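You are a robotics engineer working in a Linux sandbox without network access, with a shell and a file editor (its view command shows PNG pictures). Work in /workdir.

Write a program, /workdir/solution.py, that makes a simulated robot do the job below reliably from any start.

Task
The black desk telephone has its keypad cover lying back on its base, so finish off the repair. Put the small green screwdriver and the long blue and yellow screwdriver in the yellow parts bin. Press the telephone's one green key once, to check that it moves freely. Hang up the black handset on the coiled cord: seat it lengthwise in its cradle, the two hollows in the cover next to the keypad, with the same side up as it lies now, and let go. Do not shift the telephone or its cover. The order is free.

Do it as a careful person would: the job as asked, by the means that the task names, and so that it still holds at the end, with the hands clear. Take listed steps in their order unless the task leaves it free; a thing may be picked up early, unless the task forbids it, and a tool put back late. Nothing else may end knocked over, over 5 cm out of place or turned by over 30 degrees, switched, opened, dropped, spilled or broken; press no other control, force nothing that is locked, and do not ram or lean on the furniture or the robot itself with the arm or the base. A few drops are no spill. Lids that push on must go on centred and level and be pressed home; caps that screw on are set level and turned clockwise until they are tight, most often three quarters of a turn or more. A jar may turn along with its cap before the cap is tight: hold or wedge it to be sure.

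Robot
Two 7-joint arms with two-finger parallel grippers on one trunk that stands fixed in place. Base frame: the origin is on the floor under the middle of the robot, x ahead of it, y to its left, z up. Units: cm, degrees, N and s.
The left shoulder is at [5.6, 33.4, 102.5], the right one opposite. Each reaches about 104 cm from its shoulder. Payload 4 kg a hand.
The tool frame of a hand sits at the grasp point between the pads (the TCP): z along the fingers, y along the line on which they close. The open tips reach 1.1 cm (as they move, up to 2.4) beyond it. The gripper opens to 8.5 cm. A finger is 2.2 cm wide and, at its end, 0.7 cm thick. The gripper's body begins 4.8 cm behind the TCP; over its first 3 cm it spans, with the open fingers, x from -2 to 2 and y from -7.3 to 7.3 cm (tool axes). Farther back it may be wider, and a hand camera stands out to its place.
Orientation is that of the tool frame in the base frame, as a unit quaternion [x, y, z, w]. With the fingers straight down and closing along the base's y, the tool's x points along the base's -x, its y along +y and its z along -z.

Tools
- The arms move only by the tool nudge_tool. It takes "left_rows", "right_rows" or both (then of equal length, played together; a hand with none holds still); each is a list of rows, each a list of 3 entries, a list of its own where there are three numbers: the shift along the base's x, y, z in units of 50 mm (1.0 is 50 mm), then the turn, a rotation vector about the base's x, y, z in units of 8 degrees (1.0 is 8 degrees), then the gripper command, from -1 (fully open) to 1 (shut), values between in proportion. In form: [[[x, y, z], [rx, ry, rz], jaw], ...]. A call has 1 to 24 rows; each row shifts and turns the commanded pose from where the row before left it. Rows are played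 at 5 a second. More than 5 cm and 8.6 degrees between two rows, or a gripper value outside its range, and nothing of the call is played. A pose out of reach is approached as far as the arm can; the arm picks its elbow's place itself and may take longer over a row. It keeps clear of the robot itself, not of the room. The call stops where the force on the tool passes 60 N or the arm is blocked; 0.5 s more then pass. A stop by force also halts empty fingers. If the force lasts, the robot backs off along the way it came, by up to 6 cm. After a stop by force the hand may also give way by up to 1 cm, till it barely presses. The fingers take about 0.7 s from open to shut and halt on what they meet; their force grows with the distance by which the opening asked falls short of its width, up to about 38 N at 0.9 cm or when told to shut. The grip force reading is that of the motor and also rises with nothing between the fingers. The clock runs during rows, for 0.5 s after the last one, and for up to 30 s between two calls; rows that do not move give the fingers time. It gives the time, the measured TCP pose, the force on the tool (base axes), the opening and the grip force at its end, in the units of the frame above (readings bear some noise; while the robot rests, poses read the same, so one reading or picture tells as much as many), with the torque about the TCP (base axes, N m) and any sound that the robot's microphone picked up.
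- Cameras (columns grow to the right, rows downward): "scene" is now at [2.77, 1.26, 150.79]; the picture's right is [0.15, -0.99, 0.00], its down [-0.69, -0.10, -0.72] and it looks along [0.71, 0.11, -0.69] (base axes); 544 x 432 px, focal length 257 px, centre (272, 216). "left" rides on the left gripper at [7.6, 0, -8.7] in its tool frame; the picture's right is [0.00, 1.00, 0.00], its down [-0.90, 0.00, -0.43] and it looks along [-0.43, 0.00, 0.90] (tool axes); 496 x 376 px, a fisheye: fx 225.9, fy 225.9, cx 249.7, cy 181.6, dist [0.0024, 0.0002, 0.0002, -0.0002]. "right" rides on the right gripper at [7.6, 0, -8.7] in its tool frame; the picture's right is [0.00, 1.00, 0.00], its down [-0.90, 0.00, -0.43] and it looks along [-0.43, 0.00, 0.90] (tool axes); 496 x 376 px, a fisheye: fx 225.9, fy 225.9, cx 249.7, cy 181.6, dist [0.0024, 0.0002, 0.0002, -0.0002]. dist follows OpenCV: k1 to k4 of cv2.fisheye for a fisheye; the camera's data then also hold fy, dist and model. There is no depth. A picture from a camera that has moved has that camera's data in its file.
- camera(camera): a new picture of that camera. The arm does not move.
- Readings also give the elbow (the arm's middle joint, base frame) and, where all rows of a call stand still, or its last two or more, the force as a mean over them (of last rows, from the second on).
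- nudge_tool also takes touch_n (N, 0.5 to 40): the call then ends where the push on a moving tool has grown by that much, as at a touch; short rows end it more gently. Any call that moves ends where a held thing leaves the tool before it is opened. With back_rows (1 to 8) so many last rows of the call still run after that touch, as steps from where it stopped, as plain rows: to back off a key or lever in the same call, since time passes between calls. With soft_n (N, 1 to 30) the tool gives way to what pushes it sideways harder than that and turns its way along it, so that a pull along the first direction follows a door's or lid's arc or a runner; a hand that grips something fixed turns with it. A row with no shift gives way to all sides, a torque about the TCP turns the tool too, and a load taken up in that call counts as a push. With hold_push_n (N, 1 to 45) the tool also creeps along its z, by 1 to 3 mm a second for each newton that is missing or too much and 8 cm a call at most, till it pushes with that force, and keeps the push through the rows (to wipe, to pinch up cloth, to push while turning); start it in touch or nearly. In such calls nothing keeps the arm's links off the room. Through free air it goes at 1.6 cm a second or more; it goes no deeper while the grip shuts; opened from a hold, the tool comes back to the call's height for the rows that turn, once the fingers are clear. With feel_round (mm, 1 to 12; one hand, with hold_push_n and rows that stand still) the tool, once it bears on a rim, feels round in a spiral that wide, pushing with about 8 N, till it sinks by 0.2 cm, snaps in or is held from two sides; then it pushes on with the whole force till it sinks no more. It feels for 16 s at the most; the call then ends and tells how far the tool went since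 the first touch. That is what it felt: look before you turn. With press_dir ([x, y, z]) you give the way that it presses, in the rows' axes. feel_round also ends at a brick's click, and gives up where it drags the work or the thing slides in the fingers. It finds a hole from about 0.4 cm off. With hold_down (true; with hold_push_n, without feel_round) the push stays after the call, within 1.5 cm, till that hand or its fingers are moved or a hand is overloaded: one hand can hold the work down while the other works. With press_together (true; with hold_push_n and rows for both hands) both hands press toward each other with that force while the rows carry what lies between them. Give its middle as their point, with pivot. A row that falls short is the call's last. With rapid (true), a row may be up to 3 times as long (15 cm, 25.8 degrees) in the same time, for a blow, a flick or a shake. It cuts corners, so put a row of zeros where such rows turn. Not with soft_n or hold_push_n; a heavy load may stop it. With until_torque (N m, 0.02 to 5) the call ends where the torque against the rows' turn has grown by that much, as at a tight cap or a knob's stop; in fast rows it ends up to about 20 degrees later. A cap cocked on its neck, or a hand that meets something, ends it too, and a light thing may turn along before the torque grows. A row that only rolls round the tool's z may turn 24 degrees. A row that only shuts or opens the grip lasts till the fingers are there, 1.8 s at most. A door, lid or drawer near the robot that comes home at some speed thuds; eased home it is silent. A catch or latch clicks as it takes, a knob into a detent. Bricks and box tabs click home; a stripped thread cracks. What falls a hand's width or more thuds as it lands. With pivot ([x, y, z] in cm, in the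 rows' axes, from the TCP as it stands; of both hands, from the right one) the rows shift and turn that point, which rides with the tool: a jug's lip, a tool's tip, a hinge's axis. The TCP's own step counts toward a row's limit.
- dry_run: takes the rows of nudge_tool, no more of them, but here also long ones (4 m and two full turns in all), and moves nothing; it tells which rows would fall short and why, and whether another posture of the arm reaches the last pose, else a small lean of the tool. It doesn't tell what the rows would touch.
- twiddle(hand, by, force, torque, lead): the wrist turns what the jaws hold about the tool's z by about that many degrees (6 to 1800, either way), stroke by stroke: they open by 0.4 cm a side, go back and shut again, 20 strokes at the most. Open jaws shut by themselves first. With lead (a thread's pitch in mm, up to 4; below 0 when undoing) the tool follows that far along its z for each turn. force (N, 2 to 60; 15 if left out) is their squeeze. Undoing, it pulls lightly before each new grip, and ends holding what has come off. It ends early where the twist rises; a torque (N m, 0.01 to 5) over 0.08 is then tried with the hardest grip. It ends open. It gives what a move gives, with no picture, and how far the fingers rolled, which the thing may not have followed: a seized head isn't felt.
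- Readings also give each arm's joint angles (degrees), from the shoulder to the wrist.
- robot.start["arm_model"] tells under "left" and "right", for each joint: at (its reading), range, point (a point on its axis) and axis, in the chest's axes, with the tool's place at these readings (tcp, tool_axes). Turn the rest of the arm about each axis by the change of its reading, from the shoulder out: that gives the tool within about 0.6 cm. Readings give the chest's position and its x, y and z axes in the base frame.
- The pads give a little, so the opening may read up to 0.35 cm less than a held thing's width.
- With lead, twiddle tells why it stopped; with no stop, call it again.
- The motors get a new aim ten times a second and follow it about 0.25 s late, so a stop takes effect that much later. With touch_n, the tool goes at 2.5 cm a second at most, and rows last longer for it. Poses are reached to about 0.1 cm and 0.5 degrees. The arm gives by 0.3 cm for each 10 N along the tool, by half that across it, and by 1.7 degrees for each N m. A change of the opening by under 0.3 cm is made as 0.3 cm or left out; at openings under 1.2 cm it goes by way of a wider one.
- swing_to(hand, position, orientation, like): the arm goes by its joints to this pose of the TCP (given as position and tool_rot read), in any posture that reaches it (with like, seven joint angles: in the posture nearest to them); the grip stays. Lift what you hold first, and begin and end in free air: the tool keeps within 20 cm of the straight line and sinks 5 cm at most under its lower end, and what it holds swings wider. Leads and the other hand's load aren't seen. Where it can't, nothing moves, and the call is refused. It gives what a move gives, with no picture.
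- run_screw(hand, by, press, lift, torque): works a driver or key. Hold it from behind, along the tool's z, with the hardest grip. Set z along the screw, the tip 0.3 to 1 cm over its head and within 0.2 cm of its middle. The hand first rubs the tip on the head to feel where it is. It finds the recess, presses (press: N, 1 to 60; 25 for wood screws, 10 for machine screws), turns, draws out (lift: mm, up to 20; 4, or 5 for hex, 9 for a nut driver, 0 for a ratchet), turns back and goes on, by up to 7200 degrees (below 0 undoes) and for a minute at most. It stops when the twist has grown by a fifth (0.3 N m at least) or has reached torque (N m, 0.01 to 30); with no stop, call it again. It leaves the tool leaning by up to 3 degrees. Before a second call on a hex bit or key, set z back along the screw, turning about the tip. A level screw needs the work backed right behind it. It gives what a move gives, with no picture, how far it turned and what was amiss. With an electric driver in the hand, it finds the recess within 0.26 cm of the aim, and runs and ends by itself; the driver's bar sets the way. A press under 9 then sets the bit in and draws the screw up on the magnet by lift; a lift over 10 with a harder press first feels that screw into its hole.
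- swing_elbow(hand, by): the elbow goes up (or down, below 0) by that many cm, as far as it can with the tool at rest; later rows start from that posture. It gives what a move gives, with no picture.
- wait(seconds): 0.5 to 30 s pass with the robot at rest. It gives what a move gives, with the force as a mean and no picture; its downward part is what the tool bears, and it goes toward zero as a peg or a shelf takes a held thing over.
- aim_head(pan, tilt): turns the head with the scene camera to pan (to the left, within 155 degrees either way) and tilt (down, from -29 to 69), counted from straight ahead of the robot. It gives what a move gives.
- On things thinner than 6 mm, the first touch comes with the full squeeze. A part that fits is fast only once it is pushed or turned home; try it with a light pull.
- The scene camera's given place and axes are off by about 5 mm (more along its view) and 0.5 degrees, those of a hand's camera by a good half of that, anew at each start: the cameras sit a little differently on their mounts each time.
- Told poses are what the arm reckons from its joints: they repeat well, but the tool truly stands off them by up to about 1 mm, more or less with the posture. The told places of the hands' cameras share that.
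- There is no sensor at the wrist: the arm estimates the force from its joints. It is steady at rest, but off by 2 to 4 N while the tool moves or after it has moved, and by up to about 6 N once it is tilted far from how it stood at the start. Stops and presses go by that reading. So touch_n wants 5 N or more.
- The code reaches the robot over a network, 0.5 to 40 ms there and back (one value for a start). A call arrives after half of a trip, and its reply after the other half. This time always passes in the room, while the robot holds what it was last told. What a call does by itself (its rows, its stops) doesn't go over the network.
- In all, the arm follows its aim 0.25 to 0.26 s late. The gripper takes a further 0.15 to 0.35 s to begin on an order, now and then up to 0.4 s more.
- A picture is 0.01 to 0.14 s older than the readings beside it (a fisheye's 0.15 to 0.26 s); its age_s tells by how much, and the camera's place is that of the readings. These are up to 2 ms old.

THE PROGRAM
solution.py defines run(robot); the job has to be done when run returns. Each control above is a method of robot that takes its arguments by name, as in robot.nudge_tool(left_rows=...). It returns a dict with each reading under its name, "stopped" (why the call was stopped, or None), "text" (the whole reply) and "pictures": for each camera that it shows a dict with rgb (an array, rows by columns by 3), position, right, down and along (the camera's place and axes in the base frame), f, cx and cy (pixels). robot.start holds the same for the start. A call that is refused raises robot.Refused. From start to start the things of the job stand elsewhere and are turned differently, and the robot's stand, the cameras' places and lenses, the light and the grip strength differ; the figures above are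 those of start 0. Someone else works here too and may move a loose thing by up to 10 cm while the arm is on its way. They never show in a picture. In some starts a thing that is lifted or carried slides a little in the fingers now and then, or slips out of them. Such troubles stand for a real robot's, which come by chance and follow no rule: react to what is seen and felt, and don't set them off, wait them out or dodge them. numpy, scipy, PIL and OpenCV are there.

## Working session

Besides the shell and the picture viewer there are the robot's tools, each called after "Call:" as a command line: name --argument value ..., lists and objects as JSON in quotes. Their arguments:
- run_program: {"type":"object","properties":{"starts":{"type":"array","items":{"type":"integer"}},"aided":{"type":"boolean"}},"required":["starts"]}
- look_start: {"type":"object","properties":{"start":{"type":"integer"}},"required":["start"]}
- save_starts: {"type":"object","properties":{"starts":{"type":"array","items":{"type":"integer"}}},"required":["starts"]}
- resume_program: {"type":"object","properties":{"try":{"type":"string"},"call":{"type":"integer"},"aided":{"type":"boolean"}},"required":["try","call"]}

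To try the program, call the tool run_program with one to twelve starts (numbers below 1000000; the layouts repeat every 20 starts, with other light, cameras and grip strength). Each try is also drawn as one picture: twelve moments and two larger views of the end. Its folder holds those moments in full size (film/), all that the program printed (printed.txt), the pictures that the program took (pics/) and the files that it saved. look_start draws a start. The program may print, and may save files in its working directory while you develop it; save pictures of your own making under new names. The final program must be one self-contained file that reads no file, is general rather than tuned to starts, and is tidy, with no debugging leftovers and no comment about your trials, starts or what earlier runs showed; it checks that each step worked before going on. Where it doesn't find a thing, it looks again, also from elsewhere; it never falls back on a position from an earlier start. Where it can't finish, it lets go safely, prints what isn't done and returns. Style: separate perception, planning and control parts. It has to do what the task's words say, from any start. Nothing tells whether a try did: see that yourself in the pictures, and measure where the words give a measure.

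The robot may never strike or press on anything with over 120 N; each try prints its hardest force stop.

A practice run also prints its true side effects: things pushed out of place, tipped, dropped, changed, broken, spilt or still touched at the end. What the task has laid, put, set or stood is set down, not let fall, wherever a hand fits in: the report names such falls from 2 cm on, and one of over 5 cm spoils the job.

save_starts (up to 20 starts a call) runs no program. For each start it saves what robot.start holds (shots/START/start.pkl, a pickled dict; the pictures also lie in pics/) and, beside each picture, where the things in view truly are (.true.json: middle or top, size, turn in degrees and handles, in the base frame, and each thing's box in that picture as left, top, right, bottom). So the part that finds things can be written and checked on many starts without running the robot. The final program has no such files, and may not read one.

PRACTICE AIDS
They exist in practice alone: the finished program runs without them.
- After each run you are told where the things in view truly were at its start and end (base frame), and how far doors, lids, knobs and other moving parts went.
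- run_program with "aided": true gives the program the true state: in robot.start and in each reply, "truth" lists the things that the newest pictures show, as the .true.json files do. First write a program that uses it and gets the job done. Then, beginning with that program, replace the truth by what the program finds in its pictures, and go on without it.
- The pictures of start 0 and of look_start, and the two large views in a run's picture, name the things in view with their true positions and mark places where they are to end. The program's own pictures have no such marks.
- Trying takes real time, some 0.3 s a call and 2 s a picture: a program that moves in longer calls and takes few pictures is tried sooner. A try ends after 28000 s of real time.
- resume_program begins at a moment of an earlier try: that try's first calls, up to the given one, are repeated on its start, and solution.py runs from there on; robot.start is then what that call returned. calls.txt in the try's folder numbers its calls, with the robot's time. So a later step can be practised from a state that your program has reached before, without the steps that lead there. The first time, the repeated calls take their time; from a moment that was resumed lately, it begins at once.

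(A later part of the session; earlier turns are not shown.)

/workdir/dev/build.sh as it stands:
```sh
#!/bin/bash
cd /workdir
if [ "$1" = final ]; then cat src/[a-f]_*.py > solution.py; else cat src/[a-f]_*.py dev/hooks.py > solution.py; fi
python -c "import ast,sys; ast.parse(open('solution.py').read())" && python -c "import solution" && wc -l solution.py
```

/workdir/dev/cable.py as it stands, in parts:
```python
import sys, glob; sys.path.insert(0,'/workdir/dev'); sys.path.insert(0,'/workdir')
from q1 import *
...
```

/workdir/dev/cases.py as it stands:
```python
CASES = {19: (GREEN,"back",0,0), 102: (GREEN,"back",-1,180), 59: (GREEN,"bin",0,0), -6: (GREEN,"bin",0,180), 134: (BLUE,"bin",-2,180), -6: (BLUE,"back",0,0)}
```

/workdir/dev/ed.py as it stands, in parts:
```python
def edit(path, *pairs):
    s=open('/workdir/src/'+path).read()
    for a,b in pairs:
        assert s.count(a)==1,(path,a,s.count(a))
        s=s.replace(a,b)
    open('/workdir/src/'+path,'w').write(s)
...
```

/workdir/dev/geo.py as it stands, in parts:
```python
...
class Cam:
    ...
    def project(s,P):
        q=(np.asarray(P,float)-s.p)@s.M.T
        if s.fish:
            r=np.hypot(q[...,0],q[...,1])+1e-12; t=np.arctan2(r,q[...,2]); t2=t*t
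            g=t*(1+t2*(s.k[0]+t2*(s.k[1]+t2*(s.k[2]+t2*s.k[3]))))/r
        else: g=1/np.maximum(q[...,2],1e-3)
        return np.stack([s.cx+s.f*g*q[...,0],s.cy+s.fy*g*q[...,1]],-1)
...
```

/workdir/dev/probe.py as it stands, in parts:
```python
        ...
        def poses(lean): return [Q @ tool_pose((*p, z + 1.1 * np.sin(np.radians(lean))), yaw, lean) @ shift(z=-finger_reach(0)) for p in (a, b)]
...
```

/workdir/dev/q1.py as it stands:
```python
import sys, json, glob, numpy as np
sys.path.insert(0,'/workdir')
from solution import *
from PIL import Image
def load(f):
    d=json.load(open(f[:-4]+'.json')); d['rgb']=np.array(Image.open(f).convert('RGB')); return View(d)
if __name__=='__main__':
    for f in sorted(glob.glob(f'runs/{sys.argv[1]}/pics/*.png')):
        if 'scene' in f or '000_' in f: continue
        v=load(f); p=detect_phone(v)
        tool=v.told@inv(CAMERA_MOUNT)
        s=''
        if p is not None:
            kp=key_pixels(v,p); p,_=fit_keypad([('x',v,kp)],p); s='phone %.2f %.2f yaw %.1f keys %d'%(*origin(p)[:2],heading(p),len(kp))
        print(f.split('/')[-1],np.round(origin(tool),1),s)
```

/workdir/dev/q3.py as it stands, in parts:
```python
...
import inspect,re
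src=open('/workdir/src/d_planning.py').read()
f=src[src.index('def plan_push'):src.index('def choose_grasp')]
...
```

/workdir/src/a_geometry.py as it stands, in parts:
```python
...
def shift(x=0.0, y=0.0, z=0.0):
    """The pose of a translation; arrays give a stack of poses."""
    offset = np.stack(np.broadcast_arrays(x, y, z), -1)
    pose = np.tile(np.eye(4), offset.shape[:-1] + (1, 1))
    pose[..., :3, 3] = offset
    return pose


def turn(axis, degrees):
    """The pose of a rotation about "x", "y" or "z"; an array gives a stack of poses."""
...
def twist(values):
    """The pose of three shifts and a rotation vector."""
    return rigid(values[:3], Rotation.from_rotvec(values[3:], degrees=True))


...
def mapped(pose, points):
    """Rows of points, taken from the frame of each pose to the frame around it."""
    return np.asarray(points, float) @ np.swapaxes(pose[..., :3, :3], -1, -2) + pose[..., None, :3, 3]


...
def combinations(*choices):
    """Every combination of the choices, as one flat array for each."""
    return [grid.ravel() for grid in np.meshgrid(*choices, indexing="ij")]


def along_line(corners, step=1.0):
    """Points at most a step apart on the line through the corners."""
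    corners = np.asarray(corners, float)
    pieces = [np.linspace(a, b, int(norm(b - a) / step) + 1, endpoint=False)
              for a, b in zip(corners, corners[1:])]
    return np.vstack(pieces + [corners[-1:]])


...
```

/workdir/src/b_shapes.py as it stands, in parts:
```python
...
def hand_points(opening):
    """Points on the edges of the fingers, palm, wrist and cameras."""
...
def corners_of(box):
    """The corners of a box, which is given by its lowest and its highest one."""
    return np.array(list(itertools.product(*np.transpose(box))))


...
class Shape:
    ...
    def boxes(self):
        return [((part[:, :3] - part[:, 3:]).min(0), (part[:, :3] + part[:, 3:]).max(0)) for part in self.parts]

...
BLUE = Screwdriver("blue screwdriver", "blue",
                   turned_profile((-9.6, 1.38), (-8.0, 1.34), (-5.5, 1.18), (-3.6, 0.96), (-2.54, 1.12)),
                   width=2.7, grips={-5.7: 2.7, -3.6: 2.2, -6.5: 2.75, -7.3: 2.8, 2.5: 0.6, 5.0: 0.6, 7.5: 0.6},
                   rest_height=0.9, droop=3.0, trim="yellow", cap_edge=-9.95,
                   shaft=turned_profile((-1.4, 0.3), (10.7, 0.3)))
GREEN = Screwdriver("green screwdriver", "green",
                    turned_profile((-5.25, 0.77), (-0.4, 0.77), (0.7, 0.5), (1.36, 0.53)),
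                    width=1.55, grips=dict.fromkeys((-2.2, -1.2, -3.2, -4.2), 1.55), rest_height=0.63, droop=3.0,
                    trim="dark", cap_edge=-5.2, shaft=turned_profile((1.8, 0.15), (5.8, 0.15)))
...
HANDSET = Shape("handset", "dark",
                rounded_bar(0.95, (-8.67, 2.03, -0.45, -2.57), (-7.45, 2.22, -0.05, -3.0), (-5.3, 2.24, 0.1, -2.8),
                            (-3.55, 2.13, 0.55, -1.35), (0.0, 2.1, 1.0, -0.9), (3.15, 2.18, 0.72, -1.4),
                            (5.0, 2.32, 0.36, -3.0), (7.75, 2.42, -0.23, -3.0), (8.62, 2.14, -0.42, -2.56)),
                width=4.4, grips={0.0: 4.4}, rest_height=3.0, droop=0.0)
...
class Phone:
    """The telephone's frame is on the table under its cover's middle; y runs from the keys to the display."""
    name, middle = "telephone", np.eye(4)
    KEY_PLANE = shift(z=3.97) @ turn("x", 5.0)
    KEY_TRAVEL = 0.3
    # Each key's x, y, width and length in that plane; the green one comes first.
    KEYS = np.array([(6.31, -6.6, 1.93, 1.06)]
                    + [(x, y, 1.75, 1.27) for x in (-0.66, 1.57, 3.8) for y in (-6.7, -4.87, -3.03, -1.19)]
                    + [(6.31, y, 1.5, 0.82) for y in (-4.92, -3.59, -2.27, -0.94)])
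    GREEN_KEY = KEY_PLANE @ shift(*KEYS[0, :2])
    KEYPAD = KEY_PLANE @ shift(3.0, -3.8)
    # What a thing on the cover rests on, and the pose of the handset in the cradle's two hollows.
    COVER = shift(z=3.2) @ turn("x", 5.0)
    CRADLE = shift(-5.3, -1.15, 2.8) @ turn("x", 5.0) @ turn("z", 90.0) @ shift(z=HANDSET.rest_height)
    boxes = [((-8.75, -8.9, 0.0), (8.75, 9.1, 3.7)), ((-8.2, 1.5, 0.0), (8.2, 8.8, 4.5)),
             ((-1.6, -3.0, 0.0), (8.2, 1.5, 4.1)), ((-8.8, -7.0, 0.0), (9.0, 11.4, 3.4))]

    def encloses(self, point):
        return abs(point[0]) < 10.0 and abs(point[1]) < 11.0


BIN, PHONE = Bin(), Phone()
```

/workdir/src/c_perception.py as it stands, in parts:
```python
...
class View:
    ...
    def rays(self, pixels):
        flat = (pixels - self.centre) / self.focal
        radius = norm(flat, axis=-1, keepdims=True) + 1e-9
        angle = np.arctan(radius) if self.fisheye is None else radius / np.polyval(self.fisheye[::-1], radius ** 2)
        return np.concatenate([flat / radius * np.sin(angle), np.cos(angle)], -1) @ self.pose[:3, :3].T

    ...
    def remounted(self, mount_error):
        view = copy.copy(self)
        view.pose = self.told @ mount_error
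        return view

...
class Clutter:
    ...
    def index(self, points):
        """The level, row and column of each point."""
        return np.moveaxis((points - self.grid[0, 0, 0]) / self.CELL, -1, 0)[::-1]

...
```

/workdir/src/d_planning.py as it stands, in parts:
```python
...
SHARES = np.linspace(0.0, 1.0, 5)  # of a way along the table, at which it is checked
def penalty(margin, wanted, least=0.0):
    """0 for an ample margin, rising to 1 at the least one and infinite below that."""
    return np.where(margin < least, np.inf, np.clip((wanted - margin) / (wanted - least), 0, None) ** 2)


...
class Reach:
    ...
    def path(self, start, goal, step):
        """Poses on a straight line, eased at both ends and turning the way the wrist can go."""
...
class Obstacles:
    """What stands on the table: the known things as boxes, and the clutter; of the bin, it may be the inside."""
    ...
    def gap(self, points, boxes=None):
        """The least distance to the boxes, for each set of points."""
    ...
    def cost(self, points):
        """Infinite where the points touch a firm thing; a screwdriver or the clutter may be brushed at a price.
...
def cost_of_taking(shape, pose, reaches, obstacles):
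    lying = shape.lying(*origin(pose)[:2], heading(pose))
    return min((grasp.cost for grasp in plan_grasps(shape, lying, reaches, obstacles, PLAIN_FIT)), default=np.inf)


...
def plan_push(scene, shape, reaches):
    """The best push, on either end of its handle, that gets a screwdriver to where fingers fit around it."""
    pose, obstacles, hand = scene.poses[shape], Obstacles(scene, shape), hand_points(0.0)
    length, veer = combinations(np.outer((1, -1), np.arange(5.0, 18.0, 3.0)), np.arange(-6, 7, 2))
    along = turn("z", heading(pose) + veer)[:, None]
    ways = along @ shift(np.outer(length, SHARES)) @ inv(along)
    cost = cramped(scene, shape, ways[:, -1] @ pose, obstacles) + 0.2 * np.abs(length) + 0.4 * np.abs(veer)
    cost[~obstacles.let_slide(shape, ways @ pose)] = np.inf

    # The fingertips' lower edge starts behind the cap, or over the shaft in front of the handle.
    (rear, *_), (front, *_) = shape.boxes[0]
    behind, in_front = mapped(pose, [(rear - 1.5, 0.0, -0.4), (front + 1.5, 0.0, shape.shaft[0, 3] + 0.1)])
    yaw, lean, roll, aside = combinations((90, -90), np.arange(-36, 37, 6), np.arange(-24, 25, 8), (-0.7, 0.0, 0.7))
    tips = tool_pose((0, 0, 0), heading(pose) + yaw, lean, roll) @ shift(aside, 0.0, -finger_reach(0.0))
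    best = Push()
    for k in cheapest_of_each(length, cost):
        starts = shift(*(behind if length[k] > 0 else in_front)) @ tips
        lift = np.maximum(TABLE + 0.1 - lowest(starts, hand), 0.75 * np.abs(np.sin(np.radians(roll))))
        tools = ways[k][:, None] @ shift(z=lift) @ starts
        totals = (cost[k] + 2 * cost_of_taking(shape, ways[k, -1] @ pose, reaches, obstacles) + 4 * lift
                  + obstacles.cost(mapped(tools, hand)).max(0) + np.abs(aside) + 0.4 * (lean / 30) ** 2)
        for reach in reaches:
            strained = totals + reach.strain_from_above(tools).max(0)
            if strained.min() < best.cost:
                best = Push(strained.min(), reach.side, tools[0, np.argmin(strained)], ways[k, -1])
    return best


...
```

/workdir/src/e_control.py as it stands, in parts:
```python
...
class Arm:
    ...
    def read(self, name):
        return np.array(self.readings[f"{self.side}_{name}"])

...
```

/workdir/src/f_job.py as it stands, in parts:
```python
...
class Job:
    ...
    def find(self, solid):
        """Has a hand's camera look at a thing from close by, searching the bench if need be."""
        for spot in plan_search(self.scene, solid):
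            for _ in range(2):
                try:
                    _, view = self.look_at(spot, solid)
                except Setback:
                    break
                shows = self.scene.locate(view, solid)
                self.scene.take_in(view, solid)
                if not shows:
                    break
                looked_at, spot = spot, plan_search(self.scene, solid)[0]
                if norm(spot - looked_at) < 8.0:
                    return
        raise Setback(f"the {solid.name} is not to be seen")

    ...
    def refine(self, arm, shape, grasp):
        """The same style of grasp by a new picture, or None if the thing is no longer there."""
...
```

View /tmp/m.png

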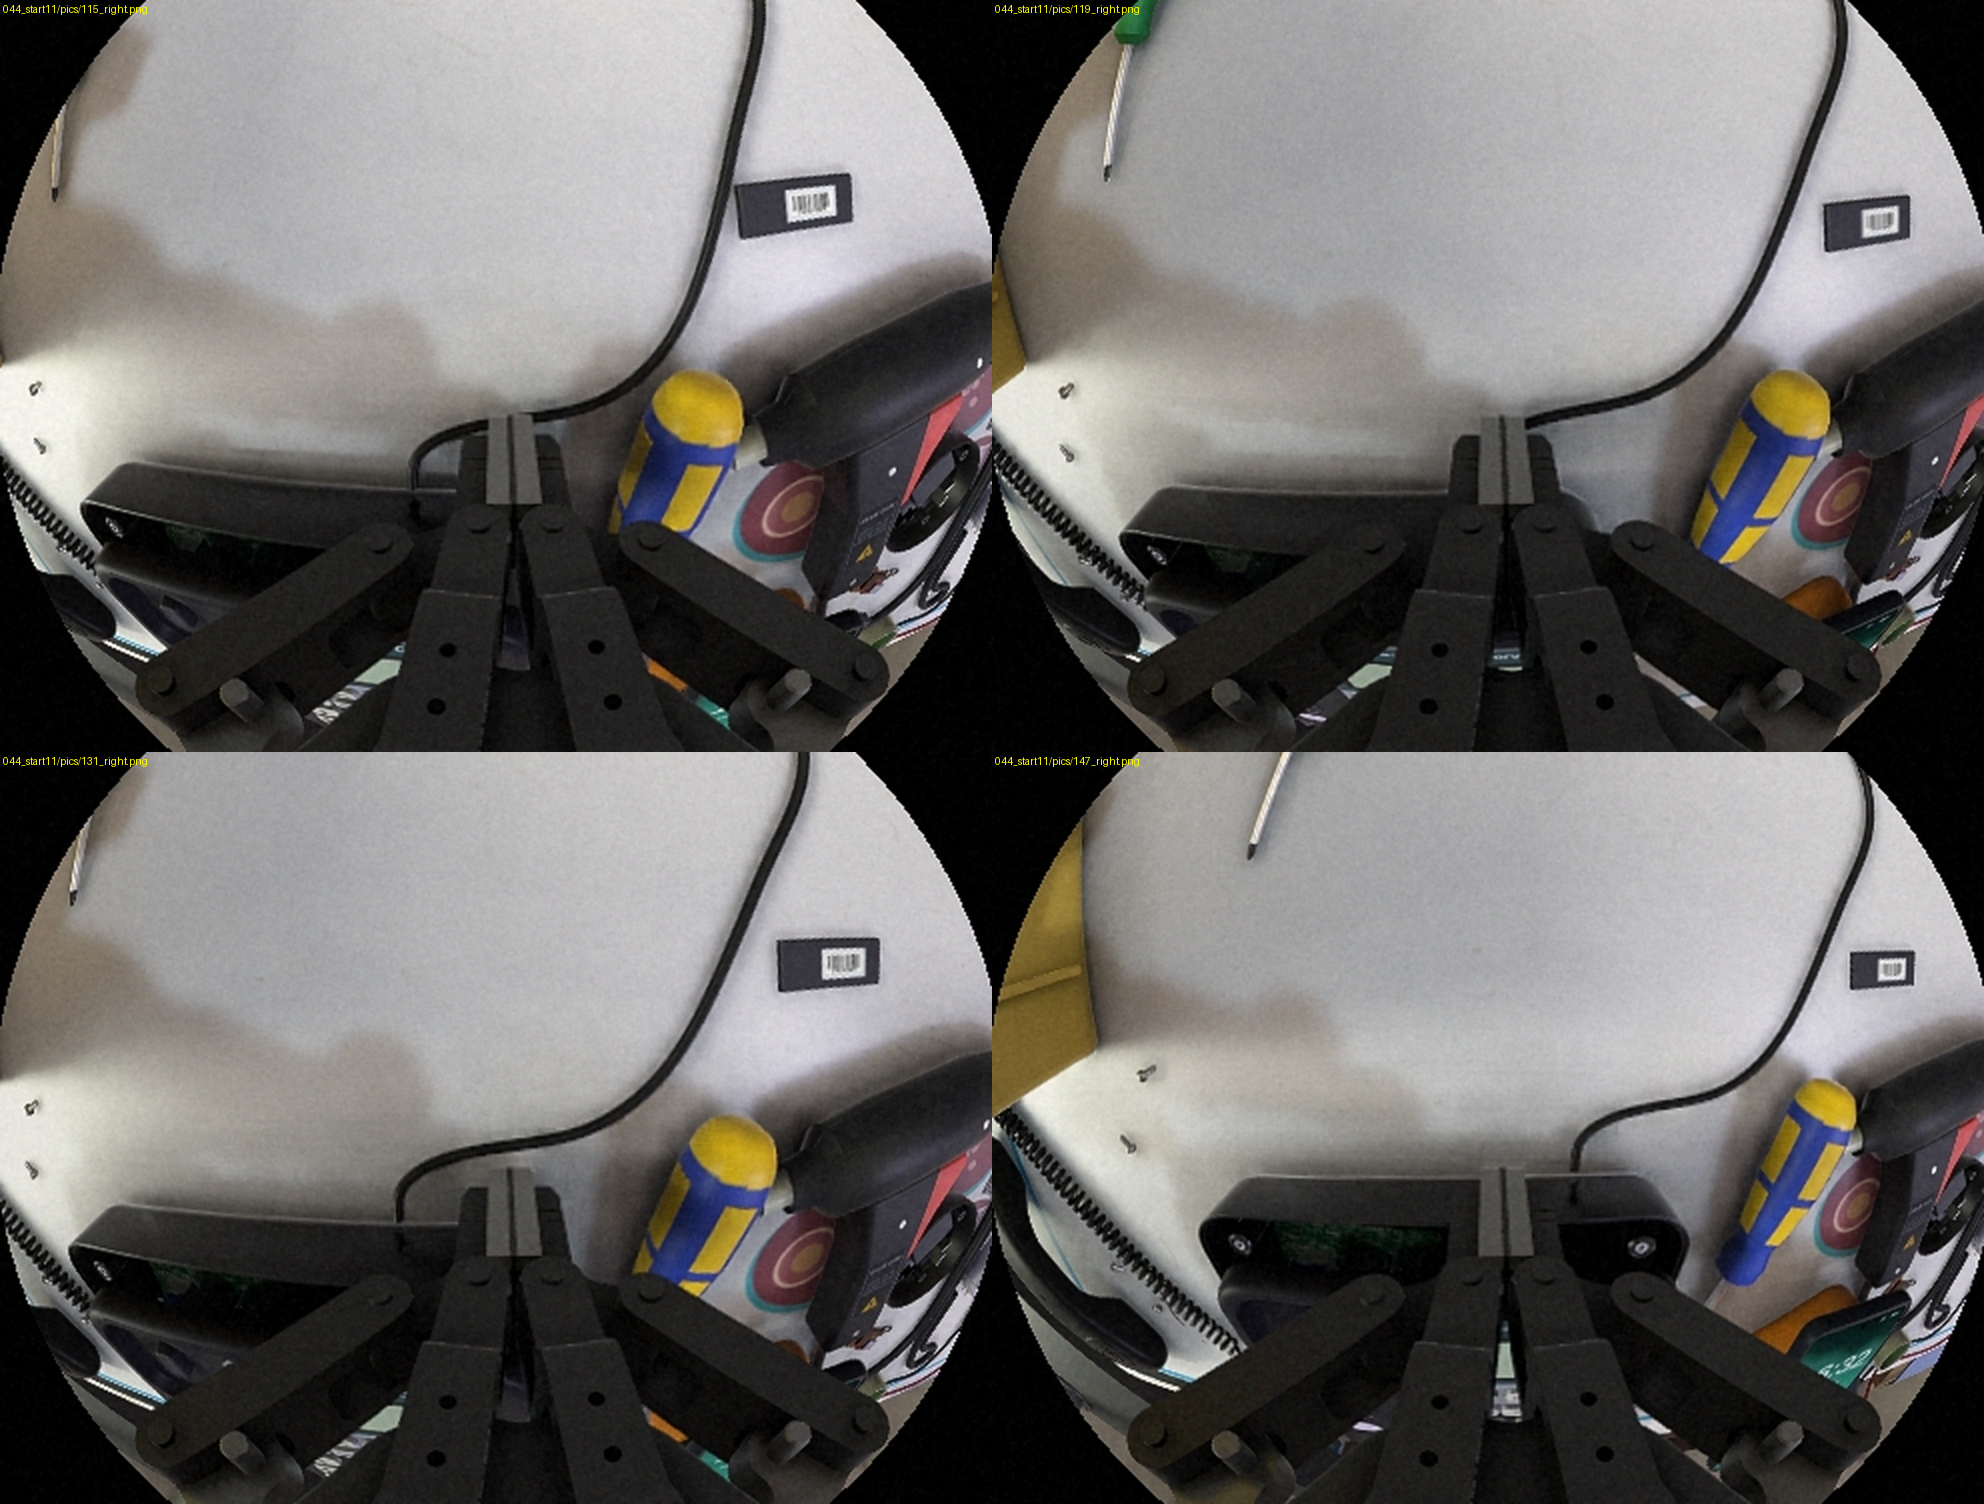

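```bash
cd /workdir && grep "phone (" runs/044_start11/log.txt | tail -1; cat > dev/wall.py <<'E'
import sys, glob, re; sys.path.insert(0,'/workdir/dev'); sys.path.insert(0,'/workdir')
from q1 import *
from PIL import Image, ImageDraw
line=[l for l in open('runs/044_start11/log.txt') if 'phone (' in l][-1]
me=eval(line[line.index('{'):]); x,y,z,yaw=map(float,re.search(r'phone \((\S+) (\S+) (\S+)\|yaw (\S+)',line).groups()); P=shift(x,y,z)@turn('z',yaw)
def view(n):
    f=glob.glob(f'runs/044_start11/pics/{n}_*.png')[0]; return load(f).remounted(twist(me['left' if 'left' in f else 'right']))
def back(v,px,axis,val):
    e=mapped(inv(P),[v.eye])[0]; r=v.rays(np.array(px,float))@P[:3,:3]
    return np.round(e+r*(val-e[axis])/r[axis],2)
if __name__=='__main__':
    names=sys.argv[1:]; tiles=[]
    for n in names:
        v=view(n); S=3; im=Image.fromarray(np.uint8(255*np.clip(v.rgb,0,1)**0.5)).resize((496*S,376*S),Image.BICUBIC); d=ImageDraw.Draw(im)
        print(n, 'eye', np.round(mapped(inv(P),[v.eye])[0],1))
        for box in PHONE.boxes[3:]:
            c=corners_of(box)
            for i,j in itertools.combinations(range(8),2):
                if (c[i]!=c[j]).sum()==1:
                    q=(v.project(mapped(P,along_line([c[i],c[j]],0.5)))+0.5)*S
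                    for a in q: d.ellipse([a[0]-1,a[1]-1,a[0]+1,a[1]+1],fill=(255,0,0))
        tiles.append(np.array(im)[150*S:330*S])
    Image.fromarray(np.vstack(tiles)).save('/tmp/m.png')
E
ls runs/044_start11/pics/*.png | sed 's/.*\///' | tr '\n' ' '; python dev/wall.py 051 083 115
```

```text
        phone (54.32 -16.45 75.00|yaw -45.2 pitch -0.0) keys 17 {'left': [0.03, 0.15, -0.04, -0.23, -0.36, 0.1], 'right': [-0.27, -0.11, 0.35, -0.26, 0.23, 0.03]}
000_left.png 000_right.png 000_scene.png 007_scene.png 011_left.png 015_left.png 019_left.png 024_right.png 028_right.png 032_right.png 035_right.png 043_right.png 046_right.png 054_right.png 062_right.png 065_right.png 073_right.png 081_right.png 084_right.png 091_right.png 099_right.png 102_right.png 108_right.png 115_right.png 119_right.png 124_right.png 131_right.png 135_right.png 140_right.png 147_right.png 150_right.png 156_right.png Traceback (most recent call last):
  File "/workdir/dev/wall.py", line 14, in <module>
    v=view(n); S=3; im=Image.fromarray(np.uint8(255*np.clip(v.rgb,0,1)**0.5)).resize((496*S,376*S),Image.BICUBIC); d=ImageDraw.Draw(im)
  File "/workdir/dev/wall.py", line 7, in view
    f=glob.glob(f'runs/044_start11/pics/{n}_*.png')[0]; return load(f).remounted(twist(me['left' if 'left' in f else 'right']))
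      ~~~~~~~~~~~~~~~~~~~~~~~~~~~~~~~~~~~~~~~~~~~~~^^^
IndexError: list index out of range
```

```bash
cd /workdir && python dev/wall.py 081 102 035
```

```text
081 eye [ 6.8 24.1 10.9]
102 eye [ 2.7 21.4 11.3]
035 eye [ 4.1 -1.6 30.9]
```

View /tmp/m.png

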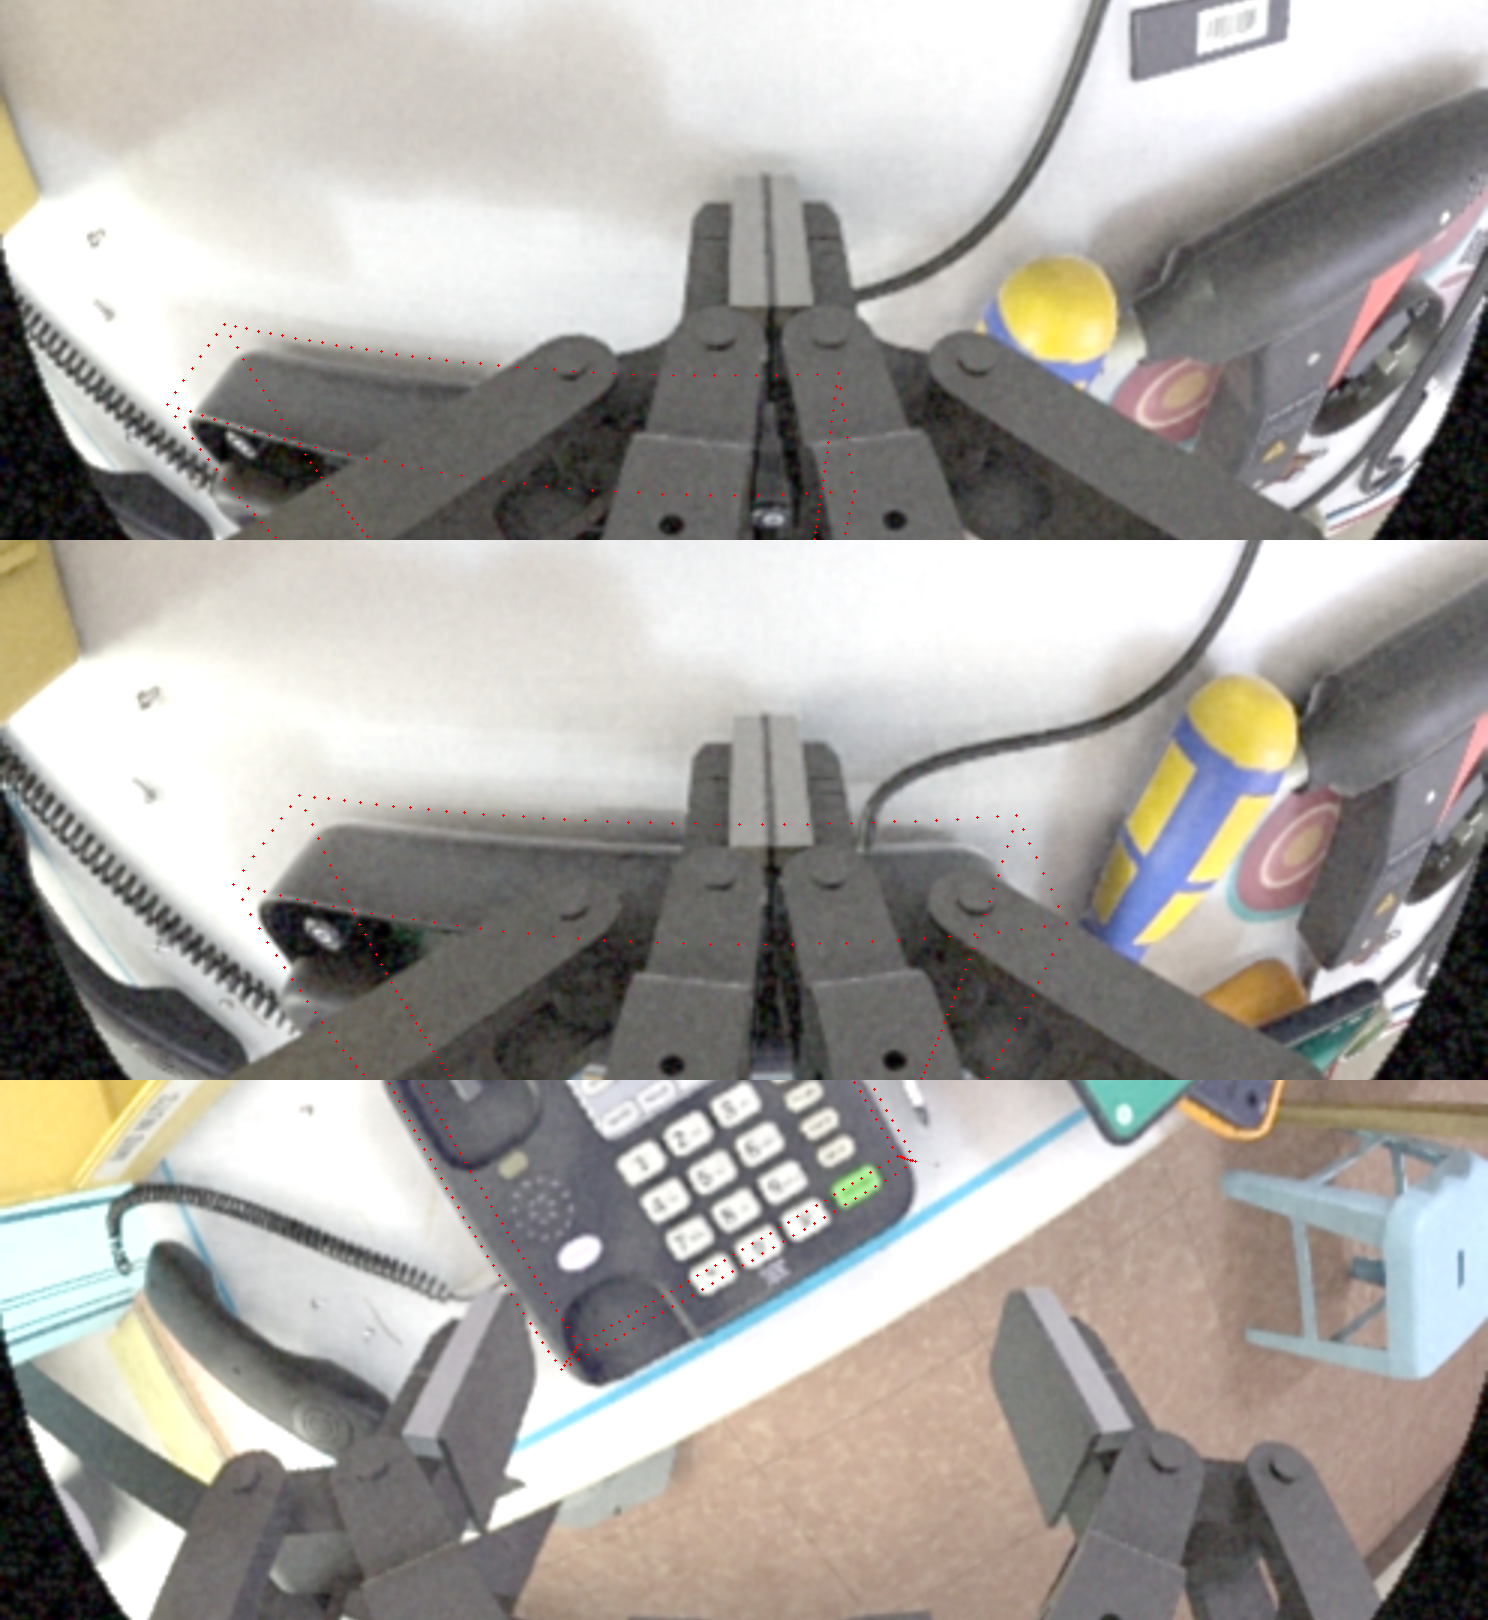

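```bash
cd /workdir && cat dev/ed.py && python - <<'E'
import sys; sys.path.insert(0,'dev')
def rep(f,a,b):
    s=open(f).read(); assert s.count(a)==1,(f,a,s.count(a)); open(f,'w').write(s.replace(a,b))
rep('src/b_shapes.py','''    boxes = [((-8.75, -8.9, 0.0), (8.75, 9.1, 3.7)), ((-8.2, 1.5, 0.0), (8.2, 8.8, 4.5)),
             ((-1.6, -3.0, 0.0), (8.2, 1.5, 4.1)), ((-8.8, -7.0, 0.0), (9.0, 11.4, 3.4))]
''','''    # Three boxes for the sloping cover, one for the base and one for the stiff root of the line cable.
    boxes = [((-8.75, -8.9, 0.0), (8.75, 9.1, 3.7)), ((-8.2, 1.5, 0.0), (8.2, 8.8, 4.5)),
             ((-1.6, -3.0, 0.0), (8.2, 1.5, 4.1)), ((-8.8, -7.0, 0.0), (9.0, 11.45, 3.4)),
             ((4.9, 10.0, 0.0), (5.9, 12.4, 2.2))]
''')
rep('src/d_planning.py','''    ways = along @ shift(np.outer(length, SHARES)) @ inv(along)
''','''    ways = along @ shift(np.linspace(0.0, length, 11).T) @ inv(along)
''')
rep('src/d_planning.py','''np.arange(-24, 25, 8), (-0.7, 0.0, 0.7))
''','''np.arange(-24, 25, 8), (-0.9, 0.0, 0.9))
''')
rep('src/d_planning.py','''        totals = (cost[k] + 2 * cost_of_taking(shape, ways[k, -1] @ pose, reaches, obstacles) + 4 * lift
                  + obstacles.cost(mapped(tools, hand)).max(0) + np.abs(aside) + 0.4 * (lean / 30) ** 2)
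''','''        points = mapped(tools, hand)
        # The telephone slides too easily for a touch to be felt, so the stroke keeps well off it.
        passing = obstacles.cost(points) + 2 * penalty(obstacles.gap(points, obstacles.firm), 1.0, 0.5)
        totals = (cost[k] + 2 * cost_of_taking(shape, ways[k, -1] @ pose, reaches, obstacles) + 4 * lift
                  + passing.max(0) + np.abs(aside) + 0.4 * (lean / 30) ** 2)
''')
rep('src/f_job.py','''        for _ in range(2):
            if (grasp := self.refine(arm, shape, grasp)) is None:
''','''        for _ in range(1 if grasp.on_shaft else 2):  # fingers that are nearly shut would hide the handle
            if (grasp := self.refine(arm, shape, grasp)) is None:
''')
E
ls dev; cat dev/q2.py; cat dev/k5.py | head -60
```

```text
def edit(path, *pairs):
    s=open('/workdir/src/'+path).read()
    for a,b in pairs:
        assert s.count(a)==1,(path,a,s.count(a))
        s=s.replace(a,b)
    open('/workdir/src/'+path,'w').write(s)
def between(path,a,b,new):
    s=open('/workdir/src/'+path).read(); i=s.index(a); j=s.index(b,i); open('/workdir/src/'+path,'w').write(s[:i]+new+s[j:])
after.py
brief.sh
build.sh
cable.py
cases.py
colstat.py
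dropper.py
ed.py
ends.py
exp1.py
exp2.py
exp3.py
exp4.py
exp5.py
expc.py
flusher.py
geo.py
h1.py
h2.py
h3.py
h4.py
h5.py
h6.py
h7.py
h8.py
hk1.py
hk2.py
hk3.py
hooks.py
k1.py
k2.py
k3.py
k4.py
k5.py
k6.py
k7.py
k8.py
kin.py
layouts.py
lib.py
log.sh
m1.py
m2.py
m3.py
m4.py
m5.py
m6.py
mont.py
motion.py
mount2L.npy
mounts2.npz
n1.py
n10.py
n11.py
n12.py
n13.py
n14.py
n2.py
n3.py
n4.py
n5.py
n6.py
n7.py
n8.py
n9.py
p1.py
p2.py
p3.py
p4.py
p5.py
p6.py
p7.py
phys1.py
plantest.py
plantest2.py
plantest3.py
probe.py
q1.py
q2.py
q3.py
resumed.py
slides.py
summ.py
t1.py
t2.py
t3.py
t4.py
t5.py
t6.py
t7.py
t8.py
t9.py
wall.py
from k5 import *
from multiprocessing import Pool
RUNS=['019_start20','019_start24','019_start30','019_start39']
def cases(sc):
    P,B=sc.poses[PHONE],sc.poses[BIN]
    for shape in (GREEN,BLUE):
        r=shape.body[:,3].max()
        for flip in (0,180):
            for name,frame,offs in (('phone right',P@shift(9.0+r,1.5)@turn('z',90),(-4,0,4)),('phone back',P@shift(0,11.4+r)@turn('z',0),(-4,0,4)),
                               ('phone left',P@shift(-8.8-r,1.5)@turn('z',90),(0,6)),('bin right',B@shift(7.2+r,0)@turn('z',90),(-7,0,7))):
                for o in offs:
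                    f=frame@shift(o)@turn('z',flip)
                    yield shape,f'{name} {o} flip {flip}',shape.lying(*origin(f)[:2],heading(f))
def job(i):
    sc,_=scene_from(RUNS[i%4],i); out=[]; keep=dict(sc.poses)
    for shape,name,pose in cases(sc):
        sc.poses=dict(keep); sc.poses.pop(GREEN); sc.poses[shape]=pose
        t=time.time(); gs=plan_taking(sc,shape,RS); s='%2d %s %-26s'%(i,shape.name[:5],name)
        if gs:
            g=min(gs,key=lambda g:g.cost); s+=' grasp %s %.1f open %.1f'%(g.style,g.cost,g.opening)
            d=plan_drag(sc,shape,g,reaches[g.side])
            if d is not None: s+=' drag %s %.0f'%((inv(pose)[:3,:3]@(origin(d)-origin(g.tool)))[:2].round(1),apart(d,g.tool)[1])
        else:
            t=time.time(); p=plan_push(sc,shape,RS)
            s+=' NONE' if p.side is None else ' push %s %.1f stroke %s lean %.0f'%(p.side,p.cost,(pose[:3,:3].T@origin(p.stroke))[:2].round(1),np.degrees(np.arccos(-p.start[2,2])))
        out.append(s+' [%.1fs]'%(time.time()-t))
    return out
if __name__=='__main__':
    with Pool(4) as pool:
        for o in pool.map(job,[int(a) for a in sys.argv[1:]]): print('\n'.join(o))
from k4 import *
from plantest import reaches,RS
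def scene_from(run,i=None,upto='close_on',green=None):
    j=int(run.split('start')[1]); i=j if i is None else i
    sc=Scene(); sc.poses=dict(zip((BIN,PHONE,BLUE,HANDSET,GREEN),layout(i)))
    D=layout(i)[0]@inv(layout(j)[0]); vs=views_of(run,upto)
    for v in vs: v.pose=D@v.pose
    g=sc.poses[GREEN]; sc.poses[GREEN]=D@layout(j)[4]
    sc.map_clutter(*vs); sc.poses[GREEN]=g; sc.footprints=sc.pieces(*sc.poses)
    return sc,vs
def slab_gap(i,g):
    fr,slab=phone_slab(i)
    pts=np.vstack([mapped(shift(z=z)@g.entering(g.opening),dense(g.opening)) for z in np.arange(0,6,0.5)]+[mapped(g.tool,dense(g.width))])
    b=np.abs(mapped(inv(slab),pts))-(8.5,3.95,0.55)
    return (norm(np.maximum(b,0),axis=-1)+np.minimum(b.max(-1),0)).min()
def dense(o): return np.vstack([mirrored(along_line(finger_outline(o),0.3)),mirrored(along_line(finger_outline(o),0.3)*(0,1,1)),hand_points(o)])
def show(sc,i,half=40):
    c=sc.clutter; top=((c.gaps==0)*(c.levels-TABLE)[:,None,None]).max(0)
    im=cv2.applyColorMap(np.uint8(top/5.5*255),cv2.COLORMAP_JET)[...,::-1].copy(); im[(top==0)]=(90,90,90); im[c.open[0]&(top==0)]=255
    im=cv2.resize(im,None,fx=3,fy=3,interpolation=cv2.INTER_NEAREST)
    px=lambda p: np.int32((c.index(np.asarray(p))[:0:-1].T+0.5)*3)
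    cv2.polylines(im,[px(mapped(phone_slab(i)[1],[(-8.5,-3.95,0),(8.5,-3.95,0),(8.5,3.95,0),(-8.5,3.95,0)]))],True,(0,0,0),1)
    for p in sc.pieces(*sc.poses): cv2.polylines(im,[cv2.convexHull(px(p))],True,(255,0,255),1)
    m=px([origin(sc.poses[PHONE])])[0]; h=int(half/c.CELL*3)
    im=np.pad(im,((h,h),(h,h),(0,0)))[m[1]:m[1]+2*h,m[0]:m[0]+2*h]
    return im[::-1]
if __name__=='__main__':
    ims=[]
    for run in sys.argv[1:]:
        t=time.time(); sc,vs=scene_from(run); print(run,len(vs),time.time()-t); ims.append(show(sc,int(run.split('start')[1])))
    montage(ims,2)
```

```bash
cd /workdir && sed -i "s/^RUNS=.*/RUNS=['043_start14','043_start8','043_start18','043_start17']/" dev/q2.py && sed -i "s/P@shift(0,11.4+r)@turn('z',0),(-4,0,4)/P@shift(0,11.45+r)@turn('z',0),(-7,-4,-1)/" dev/q2.py && time python dev/q2.py 12 19 2>&1 | tail -90
```

```text
12 green phone right -4 flip 0      push right 13.7 stroke [-5.  0.] lean 12 [12.1s]
12 green phone right 0 flip 0       push right 13.4 stroke [17.  0.] lean 0 [11.9s]
12 green phone right 4 flip 0       push right 12.6 stroke [14.  0.] lean 8 [11.4s]
12 green phone back -7 flip 0       grasp ('right', -4.2, 180, 0) 0.6 open 3.0 [1.4s]
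12 green phone back -4 flip 0       push right 6.4 stroke [-5. -0.] lean 0 [12.1s]
12 green phone back -1 flip 0       push right 7.0 stroke [-8. -0.] lean 0 [6.5s]
12 green phone left 0 flip 0        push right 10.6 stroke [17.  0.] lean 0 [12.9s]
12 green phone left 6 flip 0        push right 9.4 stroke [11. -0.] lean 6 [13.3s]
12 green bin right -7 flip 0        NONE [13.5s]
12 green bin right 0 flip 0         NONE [13.0s]
12 green bin right 7 flip 0         NONE [12.5s]
12 green phone right -4 flip 180    push right 11.4 stroke [-17.  -0.] lean 0 [12.7s]
12 green phone right 0 flip 180     push right 11.0 stroke [-14.  -0.] lean 8 [13.7s]
12 green phone right 4 flip 180     push right 9.4 stroke [-8.  0.] lean 0 [13.7s]
12 green phone back -7 flip 180     push right 6.1 stroke [8. 0.] lean 0 [7.7s]
12 green phone back -4 flip 180     push right 6.7 stroke [11.  0.] lean 0 [6.9s]
12 green phone back -1 flip 180     NONE [6.9s]
12 green phone left 0 flip 180      push left 10.0 stroke [-11.   0.] lean 0 [13.4s]
12 green phone left 6 flip 180      push left 7.2 stroke [-5.  0.] lean 0 [12.8s]
12 green bin right -7 flip 180      NONE [13.4s]
12 green bin right 0 flip 180       NONE [13.9s]
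12 green bin right 7 flip 180       NONE [13.8s]
12 blue  phone right -4 flip 0      grasp ('right', -7.3, 0, 42) 22.8 open 3.6 drag [-0. -2.] 0 [5.3s]
12 blue  phone right 0 flip 0       push right 11.8 stroke [-5.  0.] lean 0 [11.3s]
12 blue  phone right 4 flip 0       grasp ('right', 7.5, 0, 0) 6.4 open 2.0 drag [-0.  -1.5] 0 [3.8s]
12 blue  phone back -7 flip 0       grasp ('right', -5.7, 180, 0) 0.1 open 4.1 [0.3s]
12 blue  phone back -4 flip 0       grasp ('right', -7.3, 180, 0) 0.2 open 4.2 [1.8s]
12 blue  phone back -1 flip 0       push right 4.5 stroke [-5. -0.] lean 0 [12.0s]
12 blue  phone left 0 flip 0        push right 12.1 stroke [16.9  1.2] lean 16 [13.2s]
12 blue  phone left 6 flip 0        grasp ('left', 7.5, 180, -24) 5.5 open 2.0 drag [-0.  -1.5] 24 [5.5s]
12 blue  bin right -7 flip 0        grasp ('left', -7.3, 0, 6) 0.5 open 4.2 [2.1s]
12 blue  bin right 0 flip 0         push left 5.0 stroke [-11.   0.] lean 12 [12.2s]
12 blue  bin right 7 flip 0         grasp ('left', 7.5, 180, 0) 6.9 open 6.3 drag [2.  1.5] 16 [3.1s]
12 blue  phone right -4 flip 180    grasp ('right', 7.5, 180, 6) 6.8 open 1.4 drag [-12.    1.5] 4 [4.8s]
12 blue  phone right 0 flip 180     push right 3.7 stroke [-8.  0.] lean 0 [12.0s]
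12 blue  phone right 4 flip 180     grasp ('right', -7.3, 180, 0) 2.3 open 4.2 [1.3s]
12 blue  phone back -7 flip 180     grasp ('right', 5.0, 0, 0) 4.0 open 2.0 drag [-2.  -1.5] 12 [3.0s]
12 blue  phone back -4 flip 180     grasp ('right', 7.5, 0, 0) 4.7 open 2.0 drag [-0.  -0.5] 12 [3.7s]
12 blue  phone back -1 flip 180     NONE [11.6s]
12 blue  phone left 0 flip 180      push left 5.1 stroke [-8.  0.] lean 6 [11.6s]
12 blue  phone left 6 flip 180      grasp ('left', -6.5, 0, -18) 0.7 open 4.2 [2.3s]
12 blue  bin right -7 flip 180      grasp ('left', 7.5, 180, 18) 5.0 open 2.0 drag [8. 1.] 12 [5.0s]
12 blue  bin right 0 flip 180       push left 17.7 stroke [-8.  0.] lean 14 [11.9s]
12 blue  bin right 7 flip 180       grasp ('left', -7.3, 0, 0) 2.4 open 8.5 [1.5s]
19 green phone right -4 flip 0      push right 14.8 stroke [-5.  0.] lean 6 [11.6s]
19 green phone right 0 flip 0       push right 15.3 stroke [-8.  0.] lean 10 [11.9s]
19 green phone right 4 flip 0       push right 15.3 stroke [14.  0.] lean 25 [11.5s]
19 green phone back -7 flip 0       grasp ('left', -4.2, 180, 0) 0.6 open 3.0 [1.0s]
19 green phone back -4 flip 0       push left 6.4 stroke [-5. -0.] lean 0 [11.8s]
19 green phone back -1 flip 0       push left 7.4 stroke [-8. -0.] lean 8 [6.2s]
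19 green phone left 0 flip 0        push left 9.4 stroke [17.  0.] lean 6 [13.3s]
19 green phone left 6 flip 0        push left 8.1 stroke [11. -0.] lean 6 [13.2s]
19 green bin right -7 flip 0        NONE [13.1s]
19 green bin right 0 flip 0         NONE [13.0s]
19 green bin right 7 flip 0         NONE [12.4s]
19 green phone right -4 flip 180    push right 13.4 stroke [-17.  -0.] lean 17 [12.3s]
19 green phone right 0 flip 180     push right 13.1 stroke [-14.  -0.] lean 25 [13.0s]
19 green phone right 4 flip 180     push right 12.1 stroke [-8.  0.] lean 17 [13.4s]
19 green phone back -7 flip 180     push left 6.3 stroke [8. 0.] lean 0 [8.6s]
19 green phone back -4 flip 180     push left 7.3 stroke [11.  0.] lean 8 [6.1s]
19 green phone back -1 flip 180     NONE [6.5s]
19 green phone left 0 flip 180      push left 9.0 stroke [-11.   0.] lean 0 [13.5s]
19 green phone left 6 flip 180      push left 7.2 stroke [-5.  0.] lean 0 [13.3s]
19 green bin right -7 flip 180      NONE [12.7s]
19 green bin right 0 flip 180       NONE [13.3s]
19 green bin right 7 flip 180       NONE [13.0s]
19 blue  phone right -4 flip 0      grasp ('right', -7.3, 0, 42) 25.6 open 3.6 drag [-0. -2.] 4 [4.5s]
19 blue  phone right 0 flip 0       push right 13.7 stroke [-5.  0.] lean 0 [11.8s]
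19 blue  phone right 4 flip 0       push right 9.5 stroke [17.  0.] lean 10 [11.8s]
19 blue  phone back -7 flip 0       grasp ('left', -5.7, 0, 0) 0.3 open 4.1 [0.3s]
19 blue  phone back -4 flip 0       grasp ('left', -7.3, 180, -6) 0.3 open 4.2 [1.3s]
19 blue  phone back -1 flip 0       push left 4.8 stroke [-5. -0.] lean 0 [12.3s]
19 blue  phone left 0 flip 0        push left 11.3 stroke [16.9  1.2] lean 10 [13.3s]
19 blue  phone left 6 flip 0        grasp ('left', 7.5, 0, 24) 5.5 open 2.0 drag [ 6.  -3.5] 24 [5.8s]
19 blue  bin right -7 flip 0        grasp ('left', -7.3, 0, 6) 0.5 open 4.2 [2.0s]
19 blue  bin right 0 flip 0         push left 5.5 stroke [-11.   -0.4] lean 12 [12.2s]
19 blue  bin right 7 flip 0         push left 23.8 stroke [11. -0.] lean 14 [12.8s]
19 blue  phone right -4 flip 180    grasp ('right', 7.5, 0, -6) 7.6 open 1.4 drag [-10.    1.5] 4 [3.9s]
19 blue  phone right 0 flip 180     push right 4.7 stroke [-8.  0.] lean 10 [11.8s]
19 blue  phone right 4 flip 180     push right 4.1 stroke [-5.  0.] lean 16 [10.9s]
19 blue  phone back -7 flip 180     grasp ('left', 5.0, 0, 0) 4.2 open 2.0 drag [-2.  -1.5] 8 [2.2s]
19 blue  phone back -4 flip 180     grasp ('left', 7.5, 0, 0) 4.9 open 2.0 drag [-0. -1.] 8 [2.9s]
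19 blue  phone back -1 flip 180     NONE [11.2s]
19 blue  phone left 0 flip 180      push left 5.1 stroke [-8.  0.] lean 0 [12.1s]
19 blue  phone left 6 flip 180      grasp ('left', -6.5, 0, -18) 0.7 open 4.2 [2.2s]
19 blue  bin right -7 flip 180      grasp ('left', 7.5, 180, 18) 5.0 open 2.0 drag [6. 2.] 20 [4.8s]
19 blue  bin right 0 flip 180       NONE [12.0s]
19 blue  bin right 7 flip 180       NONE [10.7s]
real	7m42.467s
user	14m30.189s
sys	0m17.935s
```

```bash
cd /workdir && python - <<'E'
import sys; sys.path.insert(0,'dev')
from ed import *
edit('d_planning.py',('''        # The telephone slides too easily for a touch to be felt, so the stroke keeps well off it.
        passing = obstacles.cost(points) + 2 * penalty(obstacles.gap(points, obstacles.firm), 1.0, 0.5)
''','''        # The telephone slides too easily for a touch to be felt, so the stroke keeps well off it.
        passing = obstacles.cost(points) + 2 * penalty(telephone.gap(points), 1.0, 0.5)
'''),('''    pose, obstacles, hand = scene.poses[shape], Obstacles(scene, shape), hand_points(0.0)
''','''    pose, hand = scene.poses[shape], hand_points(0.0)
    obstacles, telephone = Obstacles(scene, shape), Obstacles(scene, BIN, HANDSET, BLUE, GREEN)
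'''))
E
cat > dev/q4.py <<'E'
import q2
from q2 import *
_c=q2.cases
q2.cases=lambda sc:[c for c in _c(sc) if 'bin' in c[1] and c[0] is GREEN]
if __name__=='__main__':
    with Pool(4) as pool:
        for o in pool.map(job,[int(a) for a in sys.argv[1:]]): print('\n'.join(o))
E
time python dev/q4.py 12 19 11 0; python - <<'E'
import pickle
for i in range(20):
    d=pickle.load(open(f'/workdir/shots/{i}/start.pkl','rb')); print(i, d['head pan, tilt'], end='; ')
E
```

```text
12 green bin right -7 flip 0        push left 6.2 stroke [-8.  0.] lean 12 [24.9s]
12 green bin right 0 flip 0         push left 7.9 stroke [-17.  -0.] lean 12 [25.7s]
12 green bin right 7 flip 0         NONE [24.1s]
12 green bin right -7 flip 180      push left 7.1 stroke [14.  0.] lean 12 [24.9s]
12 green bin right 0 flip 180       push left 21.0 stroke [-11.    0.4] lean 14 [23.7s]
12 green bin right 7 flip 180       push left 17.5 stroke [-5.  0.] lean 14 [19.7s]
19 green bin right -7 flip 0        push left 5.8 stroke [-8.  0.] lean 12 [24.7s]
19 green bin right 0 flip 0         push left 8.8 stroke [-14.  -0.] lean 14 [25.9s]
19 green bin right 7 flip 0         NONE [24.1s]
19 green bin right -7 flip 180      push left 7.2 stroke [11. -0.] lean 12 [24.7s]
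19 green bin right 0 flip 180       NONE [23.8s]
19 green bin right 7 flip 180       NONE [19.6s]
11 green bin right -7 flip 0        push right 7.0 stroke [-8.  0.] lean 12 [24.8s]
11 green bin right 0 flip 0         push right 8.6 stroke [-14.  -0.] lean 24 [26.3s]
11 green bin right 7 flip 0         push left 17.2 stroke [ 8. -0.] lean 12 [24.3s]
11 green bin right -7 flip 180      push right 8.3 stroke [11. -0.] lean 14 [25.1s]
11 green bin right 0 flip 180       push right 12.9 stroke [17.  0.] lean 33 [23.7s]
11 green bin right 7 flip 180       push left 12.5 stroke [-8.  0.] lean 14 [17.8s]
 0 green bin right -7 flip 0        NONE [24.1s]
 0 green bin right 0 flip 0         NONE [24.4s]
 0 green bin right 7 flip 0         NONE [23.1s]
 0 green bin right -7 flip 180      NONE [23.8s]
 0 green bin right 0 flip 180       NONE [23.6s]
 0 green bin right 7 flip 180       NONE [21.8s]
0 [8.6, 44.0]; 1 [21.0, 52.2]; 2 [-2.0, 65.0]; 3 [-5.2, 53.2]; 4 [6.6, 48.7]; 5 [13.2, 52.2]; 6 [6.9, 54.1]; 7 [13.0, 52.0]; 8 [5.9, 57.4]; 9 [11.4, 56.7]; 10 [13.9, 56.4]; 11 [1.9, 61.8]; 12 [10.2, 51.7]; 13 [3.6, 50.8]; 14 [-0.6, 60.0]; 15 [10.0, 51.4]; 16 [12.6, 53.2]; 17 [13.4, 49.6]; 18 [-0.6, 59.0]; 19 [16.7, 48.2]; 
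real	2m48.333s
user	5m21.722s
sys	0m9.579s
```

```bash
cd /workdir && echo 'CASES = {19: (GREEN,"back",-2,0), 102: (GREEN,"back",-4,180), 69: (GREEN,"back",-1,180), -6: (BLUE,"back",0,0), 59: (BLUE,"back",-4,180)}' > dev/cases.py && dev/build.sh && cat dev/flusher.py dev/cases.py >> solution.py && python -c "import solution"
```

```text
2061 solution.py
```

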